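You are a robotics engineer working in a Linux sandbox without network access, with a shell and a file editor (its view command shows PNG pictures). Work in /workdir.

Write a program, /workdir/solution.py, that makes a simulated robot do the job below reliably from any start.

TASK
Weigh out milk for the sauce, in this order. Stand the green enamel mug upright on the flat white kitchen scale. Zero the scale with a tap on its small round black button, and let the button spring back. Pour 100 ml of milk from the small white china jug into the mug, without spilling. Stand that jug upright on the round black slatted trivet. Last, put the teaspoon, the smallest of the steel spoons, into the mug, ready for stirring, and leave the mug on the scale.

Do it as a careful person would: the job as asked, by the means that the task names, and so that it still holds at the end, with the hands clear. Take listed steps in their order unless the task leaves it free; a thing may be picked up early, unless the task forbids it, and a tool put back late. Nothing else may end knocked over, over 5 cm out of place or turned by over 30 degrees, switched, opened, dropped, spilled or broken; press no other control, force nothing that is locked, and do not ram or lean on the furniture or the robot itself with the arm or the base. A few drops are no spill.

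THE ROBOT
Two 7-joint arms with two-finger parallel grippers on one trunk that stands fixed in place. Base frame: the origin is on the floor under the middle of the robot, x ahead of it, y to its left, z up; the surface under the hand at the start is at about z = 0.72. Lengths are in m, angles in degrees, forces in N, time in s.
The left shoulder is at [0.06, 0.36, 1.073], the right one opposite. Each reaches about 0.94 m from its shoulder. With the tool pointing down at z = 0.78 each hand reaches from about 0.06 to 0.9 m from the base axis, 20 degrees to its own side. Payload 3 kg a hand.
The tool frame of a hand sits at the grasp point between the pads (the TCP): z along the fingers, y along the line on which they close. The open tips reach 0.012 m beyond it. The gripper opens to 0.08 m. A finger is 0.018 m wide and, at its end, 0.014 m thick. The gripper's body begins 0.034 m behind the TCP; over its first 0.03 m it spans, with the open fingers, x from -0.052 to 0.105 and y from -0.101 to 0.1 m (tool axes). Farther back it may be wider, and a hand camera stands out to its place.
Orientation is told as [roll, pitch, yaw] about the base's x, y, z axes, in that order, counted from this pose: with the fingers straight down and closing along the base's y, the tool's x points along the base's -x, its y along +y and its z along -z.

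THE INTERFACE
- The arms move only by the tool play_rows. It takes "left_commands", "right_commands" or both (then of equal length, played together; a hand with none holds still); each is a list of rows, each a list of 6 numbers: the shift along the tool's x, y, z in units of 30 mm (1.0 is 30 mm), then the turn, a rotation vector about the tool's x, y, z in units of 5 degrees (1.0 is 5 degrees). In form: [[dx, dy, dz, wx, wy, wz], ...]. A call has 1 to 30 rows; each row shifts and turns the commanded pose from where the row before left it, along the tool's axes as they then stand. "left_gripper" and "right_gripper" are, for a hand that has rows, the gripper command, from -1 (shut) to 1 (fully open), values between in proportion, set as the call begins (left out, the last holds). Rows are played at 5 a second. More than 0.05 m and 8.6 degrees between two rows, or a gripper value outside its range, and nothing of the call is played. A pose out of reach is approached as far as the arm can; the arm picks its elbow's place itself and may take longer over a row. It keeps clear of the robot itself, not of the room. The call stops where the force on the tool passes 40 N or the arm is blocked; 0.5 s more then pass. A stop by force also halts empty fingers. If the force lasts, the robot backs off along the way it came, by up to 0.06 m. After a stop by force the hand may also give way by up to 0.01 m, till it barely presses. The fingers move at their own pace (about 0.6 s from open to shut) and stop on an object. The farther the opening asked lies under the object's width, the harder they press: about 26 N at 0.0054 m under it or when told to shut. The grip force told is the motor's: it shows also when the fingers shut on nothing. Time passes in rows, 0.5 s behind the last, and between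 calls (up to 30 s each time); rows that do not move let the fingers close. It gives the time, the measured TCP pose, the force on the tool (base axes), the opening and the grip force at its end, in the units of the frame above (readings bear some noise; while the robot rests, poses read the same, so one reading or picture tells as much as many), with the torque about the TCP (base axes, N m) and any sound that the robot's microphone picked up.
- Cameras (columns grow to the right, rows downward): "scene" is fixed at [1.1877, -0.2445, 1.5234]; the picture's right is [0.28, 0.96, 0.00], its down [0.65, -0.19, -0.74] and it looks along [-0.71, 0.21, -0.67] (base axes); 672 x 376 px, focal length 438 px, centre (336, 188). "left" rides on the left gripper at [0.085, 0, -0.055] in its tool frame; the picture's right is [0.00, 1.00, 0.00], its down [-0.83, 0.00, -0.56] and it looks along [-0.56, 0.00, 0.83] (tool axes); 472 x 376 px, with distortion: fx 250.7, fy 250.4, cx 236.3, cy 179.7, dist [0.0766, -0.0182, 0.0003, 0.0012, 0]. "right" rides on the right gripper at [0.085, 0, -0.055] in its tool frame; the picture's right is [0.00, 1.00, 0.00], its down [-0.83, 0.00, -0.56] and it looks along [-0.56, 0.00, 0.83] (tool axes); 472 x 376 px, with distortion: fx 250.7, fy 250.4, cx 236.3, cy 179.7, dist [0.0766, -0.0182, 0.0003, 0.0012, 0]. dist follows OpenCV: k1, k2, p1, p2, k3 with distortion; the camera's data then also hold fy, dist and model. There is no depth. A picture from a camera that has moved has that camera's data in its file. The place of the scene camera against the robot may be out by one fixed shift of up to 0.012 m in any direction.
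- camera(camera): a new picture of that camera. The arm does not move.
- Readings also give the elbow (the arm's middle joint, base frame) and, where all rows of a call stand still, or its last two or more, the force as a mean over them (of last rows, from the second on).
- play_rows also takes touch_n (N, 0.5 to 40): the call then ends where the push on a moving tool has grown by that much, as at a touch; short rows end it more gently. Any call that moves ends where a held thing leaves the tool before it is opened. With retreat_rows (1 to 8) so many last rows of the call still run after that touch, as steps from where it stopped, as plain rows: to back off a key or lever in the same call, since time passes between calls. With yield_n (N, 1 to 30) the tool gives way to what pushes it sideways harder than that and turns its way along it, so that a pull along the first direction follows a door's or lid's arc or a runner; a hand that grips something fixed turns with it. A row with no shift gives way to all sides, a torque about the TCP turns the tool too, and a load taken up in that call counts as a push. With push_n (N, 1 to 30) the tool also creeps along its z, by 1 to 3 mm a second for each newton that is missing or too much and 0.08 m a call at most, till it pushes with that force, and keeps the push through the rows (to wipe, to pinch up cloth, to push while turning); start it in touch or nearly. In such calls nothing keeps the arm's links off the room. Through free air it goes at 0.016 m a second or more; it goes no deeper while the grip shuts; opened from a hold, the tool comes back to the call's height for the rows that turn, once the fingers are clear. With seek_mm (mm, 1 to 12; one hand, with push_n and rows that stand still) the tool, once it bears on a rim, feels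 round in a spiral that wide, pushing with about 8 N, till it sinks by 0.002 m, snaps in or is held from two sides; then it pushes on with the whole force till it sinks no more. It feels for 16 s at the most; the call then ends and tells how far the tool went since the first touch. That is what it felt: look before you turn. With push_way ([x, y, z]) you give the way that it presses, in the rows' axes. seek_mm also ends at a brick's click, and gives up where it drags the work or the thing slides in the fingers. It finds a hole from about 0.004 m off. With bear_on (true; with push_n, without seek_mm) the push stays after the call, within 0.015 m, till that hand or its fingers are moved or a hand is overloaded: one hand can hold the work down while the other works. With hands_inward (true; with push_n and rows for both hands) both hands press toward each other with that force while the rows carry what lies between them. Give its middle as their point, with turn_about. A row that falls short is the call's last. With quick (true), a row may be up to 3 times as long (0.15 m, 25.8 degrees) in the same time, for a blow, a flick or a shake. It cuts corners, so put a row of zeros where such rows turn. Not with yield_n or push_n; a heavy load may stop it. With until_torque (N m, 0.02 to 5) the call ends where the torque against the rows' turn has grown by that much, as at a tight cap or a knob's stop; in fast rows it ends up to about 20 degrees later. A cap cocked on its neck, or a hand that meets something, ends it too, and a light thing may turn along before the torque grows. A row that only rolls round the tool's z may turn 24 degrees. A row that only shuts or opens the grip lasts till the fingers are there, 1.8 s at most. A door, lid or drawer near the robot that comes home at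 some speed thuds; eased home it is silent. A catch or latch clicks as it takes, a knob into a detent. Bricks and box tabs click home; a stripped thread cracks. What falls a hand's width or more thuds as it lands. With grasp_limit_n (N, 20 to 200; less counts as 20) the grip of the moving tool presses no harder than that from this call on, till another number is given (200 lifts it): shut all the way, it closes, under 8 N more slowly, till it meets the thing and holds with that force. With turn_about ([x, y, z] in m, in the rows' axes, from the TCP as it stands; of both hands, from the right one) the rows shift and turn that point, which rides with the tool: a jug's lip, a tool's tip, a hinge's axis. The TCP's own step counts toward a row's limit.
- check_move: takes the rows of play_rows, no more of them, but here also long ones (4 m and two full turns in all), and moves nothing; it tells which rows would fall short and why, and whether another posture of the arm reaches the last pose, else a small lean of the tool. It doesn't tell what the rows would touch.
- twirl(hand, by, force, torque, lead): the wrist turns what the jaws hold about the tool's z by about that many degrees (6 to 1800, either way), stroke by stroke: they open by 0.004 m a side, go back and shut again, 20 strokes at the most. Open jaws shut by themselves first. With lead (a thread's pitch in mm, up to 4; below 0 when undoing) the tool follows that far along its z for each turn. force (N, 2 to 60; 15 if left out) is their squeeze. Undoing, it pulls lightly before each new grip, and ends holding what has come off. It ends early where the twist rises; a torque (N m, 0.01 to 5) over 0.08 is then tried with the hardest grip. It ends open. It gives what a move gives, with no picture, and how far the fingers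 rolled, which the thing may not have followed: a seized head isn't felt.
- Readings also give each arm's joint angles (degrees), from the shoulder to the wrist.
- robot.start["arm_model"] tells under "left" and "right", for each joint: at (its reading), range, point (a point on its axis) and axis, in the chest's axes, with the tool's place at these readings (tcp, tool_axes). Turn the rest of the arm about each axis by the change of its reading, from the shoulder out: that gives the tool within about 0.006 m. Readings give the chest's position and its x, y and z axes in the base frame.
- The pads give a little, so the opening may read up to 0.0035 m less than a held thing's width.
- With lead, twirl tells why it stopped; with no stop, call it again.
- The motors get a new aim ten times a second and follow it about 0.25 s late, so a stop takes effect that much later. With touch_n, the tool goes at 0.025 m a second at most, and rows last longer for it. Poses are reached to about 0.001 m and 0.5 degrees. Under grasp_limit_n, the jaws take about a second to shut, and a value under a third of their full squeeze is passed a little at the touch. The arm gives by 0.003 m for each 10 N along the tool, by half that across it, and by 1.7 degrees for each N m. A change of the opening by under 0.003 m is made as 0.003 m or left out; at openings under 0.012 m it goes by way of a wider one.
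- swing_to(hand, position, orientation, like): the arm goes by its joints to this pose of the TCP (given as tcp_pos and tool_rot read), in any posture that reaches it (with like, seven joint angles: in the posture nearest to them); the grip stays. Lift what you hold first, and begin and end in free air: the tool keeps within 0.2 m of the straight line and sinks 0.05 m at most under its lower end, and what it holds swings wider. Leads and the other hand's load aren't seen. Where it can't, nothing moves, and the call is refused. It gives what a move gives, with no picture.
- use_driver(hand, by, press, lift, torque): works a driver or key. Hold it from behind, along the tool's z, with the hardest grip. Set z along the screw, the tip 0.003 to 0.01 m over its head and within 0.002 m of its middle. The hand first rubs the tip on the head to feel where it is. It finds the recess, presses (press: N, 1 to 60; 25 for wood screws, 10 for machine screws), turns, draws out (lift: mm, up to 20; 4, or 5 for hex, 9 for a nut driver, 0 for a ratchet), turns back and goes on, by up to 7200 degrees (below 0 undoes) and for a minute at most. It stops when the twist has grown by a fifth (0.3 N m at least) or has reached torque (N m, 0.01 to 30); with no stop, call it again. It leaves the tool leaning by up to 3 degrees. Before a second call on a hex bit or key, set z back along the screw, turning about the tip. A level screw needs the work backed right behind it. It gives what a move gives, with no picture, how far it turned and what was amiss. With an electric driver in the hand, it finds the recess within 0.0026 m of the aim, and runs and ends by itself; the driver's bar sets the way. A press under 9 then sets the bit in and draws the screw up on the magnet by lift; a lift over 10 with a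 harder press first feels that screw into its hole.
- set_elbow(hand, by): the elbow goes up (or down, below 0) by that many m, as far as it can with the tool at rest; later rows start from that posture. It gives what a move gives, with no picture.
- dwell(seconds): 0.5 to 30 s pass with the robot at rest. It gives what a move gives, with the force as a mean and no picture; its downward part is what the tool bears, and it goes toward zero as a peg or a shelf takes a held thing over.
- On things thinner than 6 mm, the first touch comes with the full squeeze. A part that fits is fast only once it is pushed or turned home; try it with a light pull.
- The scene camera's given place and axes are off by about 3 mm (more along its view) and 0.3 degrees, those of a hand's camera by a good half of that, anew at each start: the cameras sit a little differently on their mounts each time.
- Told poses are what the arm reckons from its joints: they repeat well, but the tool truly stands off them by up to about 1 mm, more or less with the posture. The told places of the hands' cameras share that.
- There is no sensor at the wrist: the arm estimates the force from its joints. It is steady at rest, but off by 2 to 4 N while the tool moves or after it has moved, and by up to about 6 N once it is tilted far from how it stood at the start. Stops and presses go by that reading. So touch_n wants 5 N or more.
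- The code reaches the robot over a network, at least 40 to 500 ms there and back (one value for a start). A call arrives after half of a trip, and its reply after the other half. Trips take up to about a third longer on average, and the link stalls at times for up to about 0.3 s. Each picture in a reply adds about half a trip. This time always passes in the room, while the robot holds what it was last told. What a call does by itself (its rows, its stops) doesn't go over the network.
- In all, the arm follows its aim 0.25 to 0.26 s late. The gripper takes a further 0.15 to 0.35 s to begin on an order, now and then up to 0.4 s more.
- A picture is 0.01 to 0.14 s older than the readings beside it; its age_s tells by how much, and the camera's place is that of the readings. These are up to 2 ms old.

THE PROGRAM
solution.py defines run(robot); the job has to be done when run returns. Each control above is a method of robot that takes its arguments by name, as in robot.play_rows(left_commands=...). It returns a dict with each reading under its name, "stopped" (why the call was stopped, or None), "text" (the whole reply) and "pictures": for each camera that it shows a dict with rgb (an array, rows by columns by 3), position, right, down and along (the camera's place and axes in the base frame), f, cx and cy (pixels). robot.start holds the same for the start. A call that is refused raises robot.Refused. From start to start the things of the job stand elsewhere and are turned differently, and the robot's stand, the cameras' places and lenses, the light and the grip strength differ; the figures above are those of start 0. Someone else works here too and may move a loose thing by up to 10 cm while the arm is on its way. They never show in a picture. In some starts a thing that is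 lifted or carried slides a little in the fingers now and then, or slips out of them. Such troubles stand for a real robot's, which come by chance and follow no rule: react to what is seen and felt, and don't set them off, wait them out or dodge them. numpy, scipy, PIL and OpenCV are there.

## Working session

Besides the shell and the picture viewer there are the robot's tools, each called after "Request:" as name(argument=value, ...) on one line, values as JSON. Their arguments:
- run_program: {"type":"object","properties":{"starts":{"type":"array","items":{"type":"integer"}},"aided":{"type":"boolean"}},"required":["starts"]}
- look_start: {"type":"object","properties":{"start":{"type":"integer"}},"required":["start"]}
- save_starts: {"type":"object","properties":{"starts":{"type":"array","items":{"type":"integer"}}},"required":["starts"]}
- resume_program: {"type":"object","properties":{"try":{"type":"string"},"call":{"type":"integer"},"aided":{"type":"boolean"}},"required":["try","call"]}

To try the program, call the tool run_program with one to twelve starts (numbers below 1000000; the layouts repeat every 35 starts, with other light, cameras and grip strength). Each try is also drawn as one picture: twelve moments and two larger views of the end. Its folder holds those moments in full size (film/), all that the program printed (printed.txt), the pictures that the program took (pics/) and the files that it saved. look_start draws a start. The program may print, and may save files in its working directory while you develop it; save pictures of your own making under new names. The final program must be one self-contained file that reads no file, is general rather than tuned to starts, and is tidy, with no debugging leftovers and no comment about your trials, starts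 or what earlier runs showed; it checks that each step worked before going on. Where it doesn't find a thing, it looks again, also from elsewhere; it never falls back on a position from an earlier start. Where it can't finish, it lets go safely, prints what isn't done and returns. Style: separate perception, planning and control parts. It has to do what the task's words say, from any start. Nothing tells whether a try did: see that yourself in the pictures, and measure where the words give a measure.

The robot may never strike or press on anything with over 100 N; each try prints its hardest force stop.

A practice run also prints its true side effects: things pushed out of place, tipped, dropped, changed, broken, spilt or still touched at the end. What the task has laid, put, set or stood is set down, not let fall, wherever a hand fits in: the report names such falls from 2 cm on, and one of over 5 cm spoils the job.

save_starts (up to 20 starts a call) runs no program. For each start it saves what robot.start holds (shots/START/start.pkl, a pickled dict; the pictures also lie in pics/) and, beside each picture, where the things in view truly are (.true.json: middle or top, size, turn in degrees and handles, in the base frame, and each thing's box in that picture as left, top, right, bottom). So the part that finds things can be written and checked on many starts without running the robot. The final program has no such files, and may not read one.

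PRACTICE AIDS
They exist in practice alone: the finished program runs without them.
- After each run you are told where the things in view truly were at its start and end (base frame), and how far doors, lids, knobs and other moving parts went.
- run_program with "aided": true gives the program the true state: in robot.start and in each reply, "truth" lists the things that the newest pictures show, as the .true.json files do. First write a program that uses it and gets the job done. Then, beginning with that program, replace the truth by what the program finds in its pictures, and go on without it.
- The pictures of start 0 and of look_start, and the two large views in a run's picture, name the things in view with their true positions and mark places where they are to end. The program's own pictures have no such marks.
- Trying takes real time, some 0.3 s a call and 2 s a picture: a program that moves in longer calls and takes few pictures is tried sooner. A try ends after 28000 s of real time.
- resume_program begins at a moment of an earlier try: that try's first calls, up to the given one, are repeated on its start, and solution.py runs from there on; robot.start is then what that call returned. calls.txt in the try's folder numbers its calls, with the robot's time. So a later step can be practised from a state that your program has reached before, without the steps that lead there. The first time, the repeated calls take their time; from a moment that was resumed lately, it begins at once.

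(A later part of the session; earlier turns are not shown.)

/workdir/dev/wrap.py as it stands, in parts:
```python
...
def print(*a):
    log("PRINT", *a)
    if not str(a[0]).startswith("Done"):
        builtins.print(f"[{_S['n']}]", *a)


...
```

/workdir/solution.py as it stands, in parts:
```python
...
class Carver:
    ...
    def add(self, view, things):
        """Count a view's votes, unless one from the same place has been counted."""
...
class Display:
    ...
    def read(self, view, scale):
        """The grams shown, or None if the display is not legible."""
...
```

```bash
cd /workdir && cp solution.py dev/final_v2.py && cat > dev/unused.py <<'EOF'
import ast,sys,re,collections
src=open('/workdir/solution.py').read()
t=ast.parse(src)
names=collections.Counter(re.findall(r'[A-Za-z_][A-Za-z_0-9]*',src))
defs=set()
for n in ast.walk(t):
    if isinstance(n,(ast.FunctionDef,ast.ClassDef)): defs.add(n.name)
    if isinstance(n,ast.Name) and isinstance(n.ctx,ast.Store): defs.add(n.id)
    if isinstance(n,ast.Attribute) and isinstance(n.ctx,ast.Store): defs.add(n.attr)
    if isinstance(n,ast.alias): defs.add(n.asname or n.name)
    if isinstance(n,ast.arg): defs.add(n.arg)
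print([d for d in sorted(defs) if names[d]<2])
EOF
python dev/unused.py; sed -n 420,900p solution.py
```

```text
[]
    votes = outline_votes(kind, views, pose, reach, pose if frame is None else frame, shifts)
    return sum(share * agreement / np.maximum(seen, 0.65) for share, agreement, seen in votes)


def glimpse(kind, view, pose):
    """Scores of just the part of a thing that is in view, at its pose and elsewhere, and that part's size."""
    shifts = level_shifts(0.09, 61)
    here = np.hypot(*shifts.T[:2]) < 0.012
    votes = outline_votes(kind, [view], pose, 0.002 if kind == "mug" else 0.004, pose, shifts)
    agreement, seen = sum(share * np.array(pair) for share, *pair in votes)
    part = seen[here].mean()
    scores = agreement / np.maximum(seen, max(part, 0.1))
    return scores[here].max(), scores[~here].max(), part


def fit(kind, views, pose, frame=None, free=(0, 1, 5), span=(0.012, 12.0), rounds=4):
    """Slide and turn a pose, along the free coordinates of a frame, till its outlines fit best."""
    free = free[:2] if kind == "trivet" else free
    grid = np.array(list(product(np.linspace(-1, 1, 7), repeat=len(free))))
    shifts = np.zeros((len(grid), 6))
    shifts[:, free] = grid * np.repeat(span, 3)[list(free)]
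    for stage in range(rounds):
        pivot = pose if frame is None else frame
        scaled = shifts / 2.2 ** stage
        scores = outline_scores(kind, views, pose, max(0.0012, span[0] / 2.5 / 2 ** stage), pivot, scaled)
        weights = np.exp((scores - scores.max()) / 0.01)
        pose = compose(compose(pivot, weights @ scaled / weights.sum()), compose(invert(pivot), pose))
    return Sighting(outline_scores(kind, views, pose, 0.002)[0], pose)


def likely_places(kind, beacon, views, foot, centre, half):
    """The places within a box at which a beacon answers, the likeliest first."""
    xs, ys = (c + np.arange(-h, h, beacon.spacing) for c, h in zip(centre, half))
    places = np.array(list(product(xs, ys, [foot])))
    agreement, seen = np.zeros((2, len(places)))
    for view, part in product(views, np.array_split(np.arange(len(places)), len(places) // 8000 + 1)):
        outside = places[part, None] + beacon.outside
        more, pairs = contrast(view, places[part, None] + beacon.inside, outside, beacon.tone)
        agreement[part] += more * (view.sample(view.wood, outside).mean(1) ** 2 if kind == "spoon" else 1)
        seen[part] += pairs
    scores = (agreement / (seen + 0.3 * len(beacon.inside))).reshape(len(xs), len(ys))
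    peaks = np.flatnonzero((scores == ndimage.maximum_filter(scores, 7)) & (scores > 0.1))
    return places[peaks[np.argsort(-scores.flat[peaks])]]


def level_shifts(half, count):
    return np.pad(list(product(np.linspace(-half, half, count), repeat=2)), ((0, 0), (0, 4)))


def best_turns(kind, views, place, slack, count):
    """The best rough poses of a thing with its anchor near a place, each turned another way."""
    shifts = level_shifts(slack, 5)
    poses = [make_pose(place - ANCHORS[kind][0] * heading(yaw), yaw=yaw)
             for yaw in np.arange(0.0, 360, {"trivet": 360, "spoon": 8}.get(kind, 12))]
    table = np.array([outline_scores(kind, views, pose, slack / 2, pose, shifts) for pose in poses])
    scores = table.max(1)
    scores[scores < ndimage.maximum_filter1d(scores, 5, mode="wrap")] = -1
    return [compose(poses[i], shifts[table[i].argmax()]) for i in np.argsort(-scores)[:count]]


def with_handle(views, mug, last=None):
    """The mug's pose, turned to where a thin green line shows beside it; as it last was if none does."""
    turns = np.linspace(at_yaw(mug, -180), at_yaw(mug, 180), 120, endpoint=False)
    lines = smoothed(MUG_HANDLE)[1:-1] @ axes(turns).transpose(0, 2, 1) + mug[:3]
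    body = to_world(mug, rings(24, (MUG_WALL + 0.003, 0), (MUG_RIM + 0.002, MUG_HEIGHT)))
    scores = np.zeros(len(turns)) if last is None else 0.1 * np.exp(-(angle_between(last, turns) / 25) ** 2)
    for view in views:
        widest = disc(int(0.01 / view.pixel_size(raised(mug, 0.05))))
        thin = cv2.morphologyEx(cv2.GaussianBlur(view.tones[..., 1], (0, 0), 0.7), cv2.MORPH_TOPHAT, widest)
        shown = cv2.fillConvexPoly(view.tones[..., 3].copy(), cv2.convexHull(view.project(body).astype(np.int32)), 0)
        green = np.minimum(view.sample(cv2.dilate(thin, np.ones((3, 3))), lines) / 0.15, 1)
        scores += ((green - 0.4) * (view.sample(shown, lines) > 0.99)).mean(1)
    return turns[ndimage.uniform_filter1d(scores, 3, mode="wrap").argmax()]


def doubt(kind, view, pose):
    """How much speaks for a look-alike.

    Such are a bigger spoon, whose steel goes on past an end of the teaspoon or beside its neck,
    a trivet without bare table around it, and a scale that turns its display away from the robot.
    """
    if kind == "spoon":
        past, *sides = (to_world(pose, [[(end * x, y, 0.005) for x in (0.078, 0.084, 0.09)] for end in (-1, 1)])
                        for y in (0, -0.025, 0.025))
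        beside, afar = (to_world(pose, [list(product((0.004, 0.011, 0.018), (-y, y), (0.012,)))])
                        for y in (0.0035 + 2.2 * view.pixel_size(pose), 0.02))
        longer = np.min([contrast(view, past, side, STEEL)[0] for side in sides], 0).max() / 3
        return max(0, longer) + max(0, contrast(view, beside, afar, STEEL)[0][0] / 5)
    if kind == "trivet":
        around = to_world(pose, ring(TRIVET_RADIUS + 0.015, 0.01)[None])
        return (view.sample(view.tones, around)[..., 3] * (1 - view.sample(view.wood, around))).mean()
    return 0.3 * (kind == "scale" and abs(wrap(pose[5])) > 120)


def vetted(kind, views, sighting):
    doubts = sum(doubt(kind, view, sighting.pose) for view in views) / max(1, len(views))
    return sighting._replace(score=sighting.score * max(0, 1 - 0.5 * doubts))


def refit(kind, view, pose):
    """The fit of a thing at about its place, turned as before unless another way fits clearly better."""
    kept = best_of(vetted(kind, [view], fit(kind, [view], pose, span=span)) for span in ((0.012, 12.0), (0.003, 3.0)))
    turn = best_turns(kind, [view], to_world(kept.pose, ANCHORS[kind]), 0.004, 1)[0]
    turned = vetted(kind, [view], fit(kind, [view], turn, span=(0.004, 9.0)))
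    return turned if turned.score > kept.score + 0.04 else kept


def corroborated(kind, views, sighting):
    """Score a sighting by the two views that show it best, allowing each camera a small error of its own."""
    scores = sorted(vetted(kind, [view], fit(kind, [view], sighting.pose, span=(0.003, 2.0), rounds=2)).score
                    for view in views)
    return sighting._replace(score=np.mean(scores[-2:]))


def search(kind, views, foot=TABLE, centre=(0.58, 0.0), half=(0.42, 0.66), count=8):
    """The best fit of a thing that stands within a box, turned any way."""
    rough, sightings = [], [UNSEEN]
    for beacon in BEACONS[kind]:
        for place in likely_places(kind, beacon, views, foot, centre, half)[:count // len(BEACONS[kind])]:
            around = place + ring(0.03, 0.02, 6)[None]
            showing = [view for view in views if view.sample(view.tones, around)[..., 3].any()]
            pose = best_turns(kind, showing, place, beacon.slack, 1)[0]
            sighting = fit(kind, showing, pose, span=(0.6 * beacon.slack, 9.0), rounds=3)
            rough.append((vetted(kind, showing, sighting), showing))
    for sighting, showing in sorted(rough, key=lambda pair: -pair[0].score)[:3]:
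        turns = best_turns(kind, showing, to_world(sighting.pose, ANCHORS[kind]), 0.004, 2)
        sighting = best_of(vetted(kind, showing, fit(kind, showing, pose, span=(0.005, 9.0))) for pose in turns)
        sightings.append(corroborated(kind, views, sighting))
    return best_of(sightings)


def camera_offset(picture, hand, elsewhere):
    """How far, in the hand's frame, a camera sits from its told place, going by the open finger pads.

    A second picture, taken elsewhere, makes up for dark things behind the dark pads.
    """
    view = View(dict(picture, rgb=np.maximum(picture["rgb"], elsewhere["rgb"])), hand, FULL_OPENING)
    view.tones[..., 3] = 1
    pads = fit("pads", [view], hand, free=(0, 1, 2), rounds=5)
    return -to_world(invert(hand), pads.pose[:3]) * (pads.score > 0.5)


def fit_hold(kind, view, hand, hold, margin):
    """The hand's pose in the frame of the thing it holds, which may have slid or swung between the pads.

    A change counts only if it betters the score by the margin. The jug may also have sagged till
    it hangs by its rim, which lets it swing any way.
    """
    def shifted(sag=0.0, swing=0.0):
        return compose(compose(hand, make_pose(-sag * UP, pitch=swing)), invert(hold))

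    along_pads, across_pads = (0, 2, 4), (1, 3, 5)
    unchanged = Sighting(outline_scores(kind, [view], shifted(), 0.002)[0] + margin, shifted())
    changed = [fit(kind, [view], shifted(swing=swing), hand, along_pads, (0.009, 12.0), 5) for swing in (0, -16, 16)]
    best = best_of([unchanged, *changed])
    if kind == "jug" and best.score < 0.7:
        sagged = Sighting(0.0, shifted(sag=0.016))
        for free in (across_pads, along_pads) * 2:
            sagged = fit(kind, [view], sagged.pose, hand, free, (0.006, 9.0))
        best = sagged if sagged.score > best.score + 0.1 else best
    return Sighting(best.score, compose(invert(best.pose), hand))


class Relief:
    """Heights of what stands on the table, and where its top is bare."""

    CELL = 0.005
    CORNER = np.array([0.1, -0.8])
    SHAPE = (200, 320)
    LIFT = {"mug": 0.035, "jug": 0.035, "spoon": 0.02}  # the room left between a carried thing and the table
    CLEARANCE = 0.02  # and between it and whatever stands there
    LITTER = 0.03  # the height allowed for where the table does not show bare
    ROUTE_LEGS = 10
    places = np.dstack([*(np.indices(SHAPE) * CELL + CORNER[:, None, None]), np.zeros(SHAPE)])

    def __init__(self, heights, clear):
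        self.heights, self.clear = heights, clear

    @classmethod
    def cells(cls, points):
        index = np.round((np.asarray(points)[..., :2] - cls.CORNER) / cls.CELL).astype(int)
        return tuple(np.moveaxis(np.clip(index, 0, np.array(cls.SHAPE) - 1), -1, 0))

    def with_things(self, things):
        """A copy that also holds the given things, with sloping margins around everything."""
        heights, clear = self.heights.copy(), self.clear.copy()
        for kind, pose in sorted(things.items(), key=lambda item: item[1][2]):
            local = (self.places - pose[:3] * [1, 1, 0]) @ axes(make_pose((0, 0, 0), yaw=pose[5]))
            for x, y, radius, top in FOOTPRINTS[kind]:
                inside = np.hypot(local[..., 0] - x, local[..., 1] - y) < radius
                heights[inside], clear[inside] = pose[2] + top, False
        offsets = np.hypot(*(np.indices((9, 9)) - 4)) * self.CELL
        return Relief(ndimage.grey_dilation(heights, structure=-4 * np.maximum(0, offsets - 0.003)), clear)

    def gap(self, points):
        """Least height of the points over what is under them."""
        return (points[:, 2] - self.heights[self.cells(points)]).min()

    @cache
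    def floor(self, kind):
        """The height at which a thing, turned any way, can be carried over each cell."""
        past_edge = np.maximum.accumulate(self.clear) | ~self.clear.any(0)
        littered = past_edge & ~ndimage.binary_closing(self.clear, iterations=2)
        tops = np.maximum(self.heights, TABLE + self.LITTER * littered)
        floors = [cv2.dilate(tops, disc(round(radius / self.CELL))) - height for radius, height in UNDERSIDES[kind]]
        return np.maximum(np.max(floors, 0) + self.CLEARANCE, TABLE + self.LIFT[kind])

    @cache
    def routes(self, kind, start, end):
        """Costs and waypoints of the straight way, and of a bent one if that stays lower and over bare table."""
        shares, way = np.linspace(0, 1, 4 * self.ROUTE_LEGS + 1)[:, None], np.subtract(end, start)
        routes = []
        for bend in (0, -0.12, 0.12, -0.25, 0.25, -0.4, 0.4):
            line = start + shares * way + bend * np.sin(np.pi * shares) * np.cross(UP, way)
            line[:, 2] = ndimage.maximum_filter1d(self.floor(kind)[self.cells(line)], 9)
            cost = 20 * (line[:, 2].mean() - TABLE) + 1 - self.clear[self.cells(line)].mean() + abs(bend)
            routes.append((cost, line[::4]))
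        return [routes[i] for i in {0, np.argmin([cost for cost, _ in routes])}]

    def _room(self):
        """How far the bare table reaches around each cell."""
        return ndimage.distance_transform_edt(ndimage.binary_closing(self.clear)) * self.CELL

    def free_spots(self, radius):
        """Places on a coarse grid with bare table all around."""
        return self.places[::8, ::8][self._room()[::8, ::8] > radius] + TABLE * UP

    def clearing(self, kind, point):
        """A wide stretch of bare table near the point, at the height that takes a thing straight there."""
        costs = flat_distance(np.moveaxis(self.places, 2, 0), point) + 4 * np.maximum(0, 0.13 - self._room())
        place = self.places[np.unravel_index(costs.argmin(), self.SHAPE)]
        return place + self.floor(kind)[self.cells(np.linspace(place, point, 40))].max() * UP


class Carver:
    """Builds the relief of the clutter: the space through which no view sees bare table."""

    LEVELS = TABLE + np.arange(0.0, 0.091, 0.01)

    def __init__(self, views, things):
        ground = Relief.places + TABLE * UP
        shown = sum(view.sample(view.tones, ground)[..., 3] > 0.999 for view in views)
        bare = sum(view.sample(view.wood * view.tones[..., 3], ground) > 0.5 for view in views)
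        broad = ndimage.binary_opening(bare > 0.74 * shown, iterations=5)
        parts = ndimage.label(broad)[0]
        largest = np.argwhere(parts == np.bincount(parts[broad], minlength=1).argmax())
        hull = cv2.convexHull(largest[:, ::-1].astype(np.int32))
        self.top = cv2.fillConvexPoly(np.zeros(Relief.SHAPE, np.uint8), hull, 1) > 0
        self.inland = ndimage.binary_erosion(np.maximum.accumulate(self.top), iterations=8, border_value=1)
        self.free, self.filled = np.zeros((2, len(self.LEVELS), *Relief.SHAPE))
        self.viewpoints = []
        for view in views:
            self.add(view, things)

    def add(self, view, things):
        """Count a view's votes, unless one from the same place has been counted."""
        if any(np.linalg.norm(view.origin - point) < 0.03 for point in self.viewpoints):
            return
        self.viewpoints.append(view.origin)
        verdicts = view.verdicts(things)
        for free, filled, z in zip(self.free, self.filled, self.LEVELS):
            points = Relief.places + z * UP
            behind = view.origin + (points - view.origin) * (view.origin[2] - TABLE) / max(view.origin[2] - z, 0.01)
            votes = view.sample(verdicts, points)
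            free += votes < -0.9
            filled += (votes > 0.1) & self.inland[Relief.cells(behind)]

    def relief(self):
        solid = (self.filled > 1 + 3 * self.free) & self.inland
        heights = np.where(solid, self.LEVELS[:, None, None] + 0.01, TABLE).max(0)
        heights = ndimage.grey_opening(heights, 3)
        return Relief(heights, self.top & (self.filled[0] <= 1.5 * self.free[0]) & (heights <= TABLE))


class Display:
    """Reads the scale by matching its display against drawings of all the numbers it may show."""

    VALUES = np.arange(-20, 400)
    PIXEL, SHAPE, LEEWAY = 0.0005, (44, 112), 11
    UNIT, BASELINE = 0.000217, -26  # of the glyphs' coordinates
    TEXT_WIDTH = 0.0515  # longer texts are shrunk to this
    # Each glyph's width and its strokes, as x, y, x, y, ...
    GLYPHS = {
        "0": (55.6, [28, 64, 41, 57, 45, 34, 41, 12, 28, 5, 15, 12, 11, 34, 15, 57, 28, 64]),
        "1": (55.6, [12, 51, 30, 63], [30, 63, 30, 6], [11, 5, 48, 5]),
        "2": (55.6, [11, 52, 17, 61, 28, 64, 39, 60, 43, 50, 38, 38, 25, 27, 14, 16, 10, 6], [10, 5, 47, 5]),
        "3": (55.6, [11, 53, 17, 61, 28, 64, 39, 61, 43, 51, 38, 41, 24, 36],
              [24, 35, 39, 31, 45, 20, 39, 8, 28, 5, 16, 8, 10, 17]),
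        "4": (55.6, [39, 5, 39, 64], [36, 63, 7, 20], [7, 19, 50, 19]),
        "5": (55.6, [45, 63, 15, 63], [15, 63, 13, 35], [13, 35, 29, 41, 41, 36, 45, 23, 40, 9, 28, 5, 16, 8, 11, 15]),
        "6": (55.6, [43, 57, 30, 64, 17, 58, 11, 40, 11, 25, 16, 10, 29, 5, 41, 10, 45, 22, 41, 35, 29, 40, 12, 31]),
        "7": (55.6, [9, 63, 45, 63], [45, 62, 32, 40, 24, 21, 22, 5]),
        "8": (55.6, [28, 37, 15, 42, 12, 52, 17, 62, 28, 65, 39, 62, 44, 52, 41, 42, 28, 37],
              [28, 36, 14, 31, 10, 20, 15, 8, 28, 4, 41, 8, 46, 20, 42, 31, 28, 36]),
        "9": (55.6, [12, 12, 26, 5, 39, 11, 45, 29, 45, 44, 39, 59, 27, 64, 15, 59, 10, 46, 15, 33, 26, 28, 44, 37]),
        "g": (61.1, [46, 36, 28, 49, 15, 42, 11, 27, 15, 12, 28, 5, 46, 18],
              [48, 48, 48, 24, 47, 1, 43, -11, 31, -16, 19, -14, 14, -8]),
        "-": (33.3, [10, 26, 24, 26]),
        " ": (27.8,),
    }

    def __init__(self):
        curves = {sign: [CubicSpline(np.linspace(0, 1, len(s) // 2), np.reshape(s, (-1, 2)))(np.linspace(0, 1, 30))
                         for s in strokes] for sign, (_, *strokes) in self.GLYPHS.items()}
        self.patterns = self._normalised(np.array([self._drawing(f"{value} g", curves) for value in self.VALUES]))

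    def _drawing(self, text, curves):
        canvas = np.zeros(np.multiply(self.SHAPE, 4), np.uint8)
        width = sum(self.GLYPHS[sign][0] for sign in text)
        zoom = min(self.UNIT, self.TEXT_WIDTH / width) * 4 / self.PIXEL
        pen = np.array([-width / 2, self.BASELINE])
        for sign in text:
            lines = [(pen + curve) * [zoom, -zoom] + np.divide(canvas.shape[::-1], 2) for curve in curves[sign]]
            cv2.polylines(canvas, [line.astype(np.int32) for line in lines], False, 255, round(12 * zoom))
            pen[0] += self.GLYPHS[sign][0]
        small = cv2.resize(canvas, self.SHAPE[::-1], interpolation=cv2.INTER_AREA)
        return cv2.GaussianBlur(small.astype(np.float32), (0, 0), 1.3)

    @staticmethod
    def _normalised(images):
        rows = images.reshape(-1, images.shape[-2] * images.shape[-1])
        rows = rows - rows.mean(1, keepdims=True)
        return rows / np.maximum(np.linalg.norm(rows, axis=1, keepdims=True), 1e-6)

    def read(self, view, scale):
        """The grams shown, or None if the display is not legible."""
        shape = np.add(self.SHAPE, 2 * self.LEEWAY)
        down, right = (np.indices(shape) - (shape[:, None, None] - 1) / 2) * self.PIXEL
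        grey = view.sample(view.rgb, to_world(scale, SCALE_DISPLAY + np.dstack([-down, -right, 0 * down]))).mean(2)
        ink = 1 - grey / np.maximum(ndimage.grey_closing(grey, 13), 1)
        windows = self._normalised(np.lib.stride_tricks.sliding_window_view(ink, self.SHAPE))
        scores = (windows @ self.patterns.T).max(0)
        return int(self.VALUES[scores.argmax()]) if scores.max() > 0.85 else None


class Scene:
    """What is known about the things of the job and the clutter around them."""

    # Least scores at which a fit is believed where the thing is expected, at which it is believed
    # anywhere else, and at which no better one is sought.
    LIKELY = {"mug": 0.36, "jug": 0.45, "spoon": 0.5, "scale": 0.5, "trivet": 0.5}
    CLEAR = {"mug": 0.45, "jug": 0.55, "spoon": 0.56, "scale": 0.6, "trivet": 0.62}
    SURE = {"mug": 0.5, "jug": 0.7, "spoon": 0.7, "scale": 0.7, "trivet": 0.65}
    GLIMPSED = {"mug": 0.2, "scale": 0.42, "trivet": 0.38}  # the same for a part that shows where it should
    HELD = {"mug": 0.36, "jug": 0.38}  # the same for a new hold in the fingers; the spoon is too thin to tell
    BASES = {"scale": SCALE_HEIGHT, "trivet": TRIVET_HEIGHT}

    def __init__(self):
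        self.things = {}
        self.missing = ["scale", "trivet", "mug", "jug", "spoon"]
        self.carver = None

    def find_missing(self, views, bars):
        """Search the whole table for the missing things."""
        for kind in list(self.missing):
            self._adopt(kind, views, self._search(kind, views), bars[kind])
        if not self.missing and self.carver is None:
            self.carver = Carver(views, self.things)

    def track(self, kind, view):
        """Find a thing again at or near its last place; if the view does not show it, it is missing."""
        last = self.things[kind]
        sighting = refit(kind, view, last)
        if sighting.score < self.SURE[kind]:
            nearby = self._search(kind, [view], centre=last[:2], half=(0.16, 0.16), count=4)
            sighting = nearby if nearby.score > sighting.score + 0.04 else sighting
        bars = self.LIKELY if flat_distance(sighting.pose, last) < 0.02 else self.CLEAR
        if not self._adopt(kind, [view], sighting, bars[kind]):
            return False
        self.carver.add(view, self.things)
        return True

    def in_place(self, kind, view):
        """Whether a thing is still at its place, going by the part in view; None if that is too small."""
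        here, elsewhere, part = glimpse(kind, view, self.things[kind])
        return bool(here > max(self.GLIMPSED[kind], elsewhere - 0.12)) if part > 0.15 else None

    def carries(self, base, pose):
        """Whether something at this pose stands on the scale or the trivet."""
        return flat_distance(pose, self.things[base]) < SCALE_HALF[1]

    def relief(self, without=None):
        return self.carver.relief().with_things({kind: pose for kind, pose in self.things.items() if kind != without})

    def _search(self, kind, views, **box):
        """The best fit of a thing on the bare table within a box, or on the scale or the trivet."""
        sightings = [search(kind, views, **box)]
        for base, height in self.BASES.items():
            if kind in SOLIDS and base in self.things:
                on_base = search(kind, views, TABLE + height, self.things[base][:2], (0.09, 0.09), 4)
                sightings = [sighting for sighting in sightings if not self.carries(base, sighting.pose)]
                sightings.append(on_base if self.carries(base, on_base.pose) else UNSEEN)
        return best_of(sightings)

    def _adopt(self, kind, views, sighting, bar):
        self.missing = [other for other in self.missing if other != kind]
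        if sighting.score < bar:
            self.missing.append(kind)
            return False
        last = self.things.get(kind)
        self.things[kind] = with_handle(views, sighting.pose, last) if kind == "mug" else sighting.pose
        return True

# ======================================================================================
# Planning
# ======================================================================================

TRAVEL_HEIGHT = 1.0  # free moves of an empty hand begin and end this high
HOVER = 0.10  # the height over its aim from which a hand takes a close look
CLUTTER_TOP = TABLE + 0.105  # the arm's links stay above this
# Spheres (x, y, z, radius) that enclose a hand and its wrist.
HAND_SPHERES = np.array(
    [(0, y, z, 0.036) for y in (-0.085, -0.043, 0, 0.043, 0.085) for z in (0.055, 0.092)]
    + [(0.035, 0, 0.062, 0.032), (-0.087, 0, 0.06, 0.028), (-0.05, 0, 0.08, 0.016),
       (0, 0.048, 0.008, 0.024), (0, -0.048, 0.008, 0.024), (0, 0, 0.14, 0.06), (0, 0, 0.215, 0.056)])
LINK_RADII = np.array([0.06, 0.055, 0.055, 0.08, 0.065, 0.065, 0.08, 0.07])
ARM_RADII = np.r_[HAND_SPHERES[:, 3], LINK_RADII]
WRIST = len(HAND_SPHERES) - 2  # the first of the spheres behind the gripper

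Option = namedtuple("Option", "cost path choice")  # a path of hand poses and what it stands for
Plan = namedtuple("Plan", "cost side path joints choice")
# The hand's pose in the thing's frame before and after the fingers shut, and the widths that mean a hold.
Grip = namedtuple("Grip", "cost hand hold opening widths")
Goal = namedtuple("Goal", "cost poses lets_go", defaults=[True])  # the thing's poses from its arrival on


class Arm:
    """Kinematics of one arm, for many postures (rows of joint angles in radians) at once."""

    def __init__(self, model, chest, chest_axes):
        self.rest = np.radians(model["at"])
        self.low, self.high = np.radians(model["range"]).T
        self.points = np.array(model["point"]) @ chest_axes + chest
        self.spins = np.array(model["axis"]) @ chest_axes
        self.spins /= np.linalg.norm(self.spins, axis=1, keepdims=True)
        self.tcp = np.array(model["tcp"]) @ chest_axes + chest
        self.hand_axes = (np.array(model["tool_axes"]) @ chest_axes).T @ TOOL_AXES
        self.cross = np.array([np.cross(np.eye(3), spin) for spin in self.spins])
        self.shoulder = self.points[1]
        self.outward = np.sign(self.shoulder[1])

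    def frames(self, joints):
        """TCP, hand axes, and each joint's point and axis."""
        turn, shift = np.tile(np.eye(3), (len(joints), 1, 1)), np.zeros((len(joints), 3))
        points, spins = np.empty((2, len(joints), 7, 3))
        for i, cross in enumerate(self.cross):
            points[:, i], spins[:, i] = turn @ self.points[i] + shift, turn @ self.spins[i]
            angle = (joints[:, i] - self.rest[i])[:, None, None]
            turn = turn @ (np.eye(3) + np.sin(angle) * cross + (1 - np.cos(angle)) * (cross @ cross))
            shift = points[:, i] - turn @ self.points[i]
        return turn @ self.tcp + shift, turn @ self.hand_axes, points, spins

    def pose(self, posture):
        tcp, hand, *_ = self.frames(posture[None])
        return pose_from(tcp[0], hand[0])

    def solve(self, joints, poses, rounds, damping):
        """Move each posture toward its pose by the least joint motion; also give the error left."""
        target = axes(poses)
        for _ in range(rounds):
            tcp, hand, points, spins = self.frames(joints)
            twist = Rotation.from_matrix(target @ hand.transpose(0, 2, 1)).as_rotvec()
            error = np.hstack([poses[:, :3] - tcp, 0.3 * twist])
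            jacobian = np.concatenate([np.cross(spins, tcp[:, None] - points), 0.3 * spins], 2)
            gram = jacobian.transpose(0, 2, 1) @ jacobian + damping ** 2 * np.eye(6)
            step = (jacobian @ np.linalg.solve(gram, error[..., None]))[..., 0]
            step *= 0.4 / np.maximum(np.abs(step).max(1, keepdims=True), 0.4)
            joints = np.clip(joints + step, self.low, self.high)
        return joints, np.abs(error).max(1)

    def postures(self, poses):
        """Distinct postures that reach the poses, and the index of the pose that each reaches."""
        seeds = np.radians([(-swivel * 0.8, 20, swivel, 110, forearm, 40, wrist) for swivel, forearm, wrist
                            in product((0, -35, 35, -75, 75), (0, -110, 110), (-140, -45, 50))])
        owner = np.repeat(np.arange(len(poses)), len(seeds))
        joints = np.tile(seeds, (len(poses), 1))
        joints[:, 0] += self.spins[0, 2] * np.radians(bearing((poses[owner, :3] - self.shoulder).T))
        joints, error = self.solve(joints, poses[owner], 20, 0.02)
        joints, owner = joints[error < 1e-3], owner[error < 1e-3]
        keep = np.unique(np.c_[owner, np.round(joints[:, ::2] / 0.5)], axis=0, return_index=True)[1]
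        return joints[keep], owner[keep]
```

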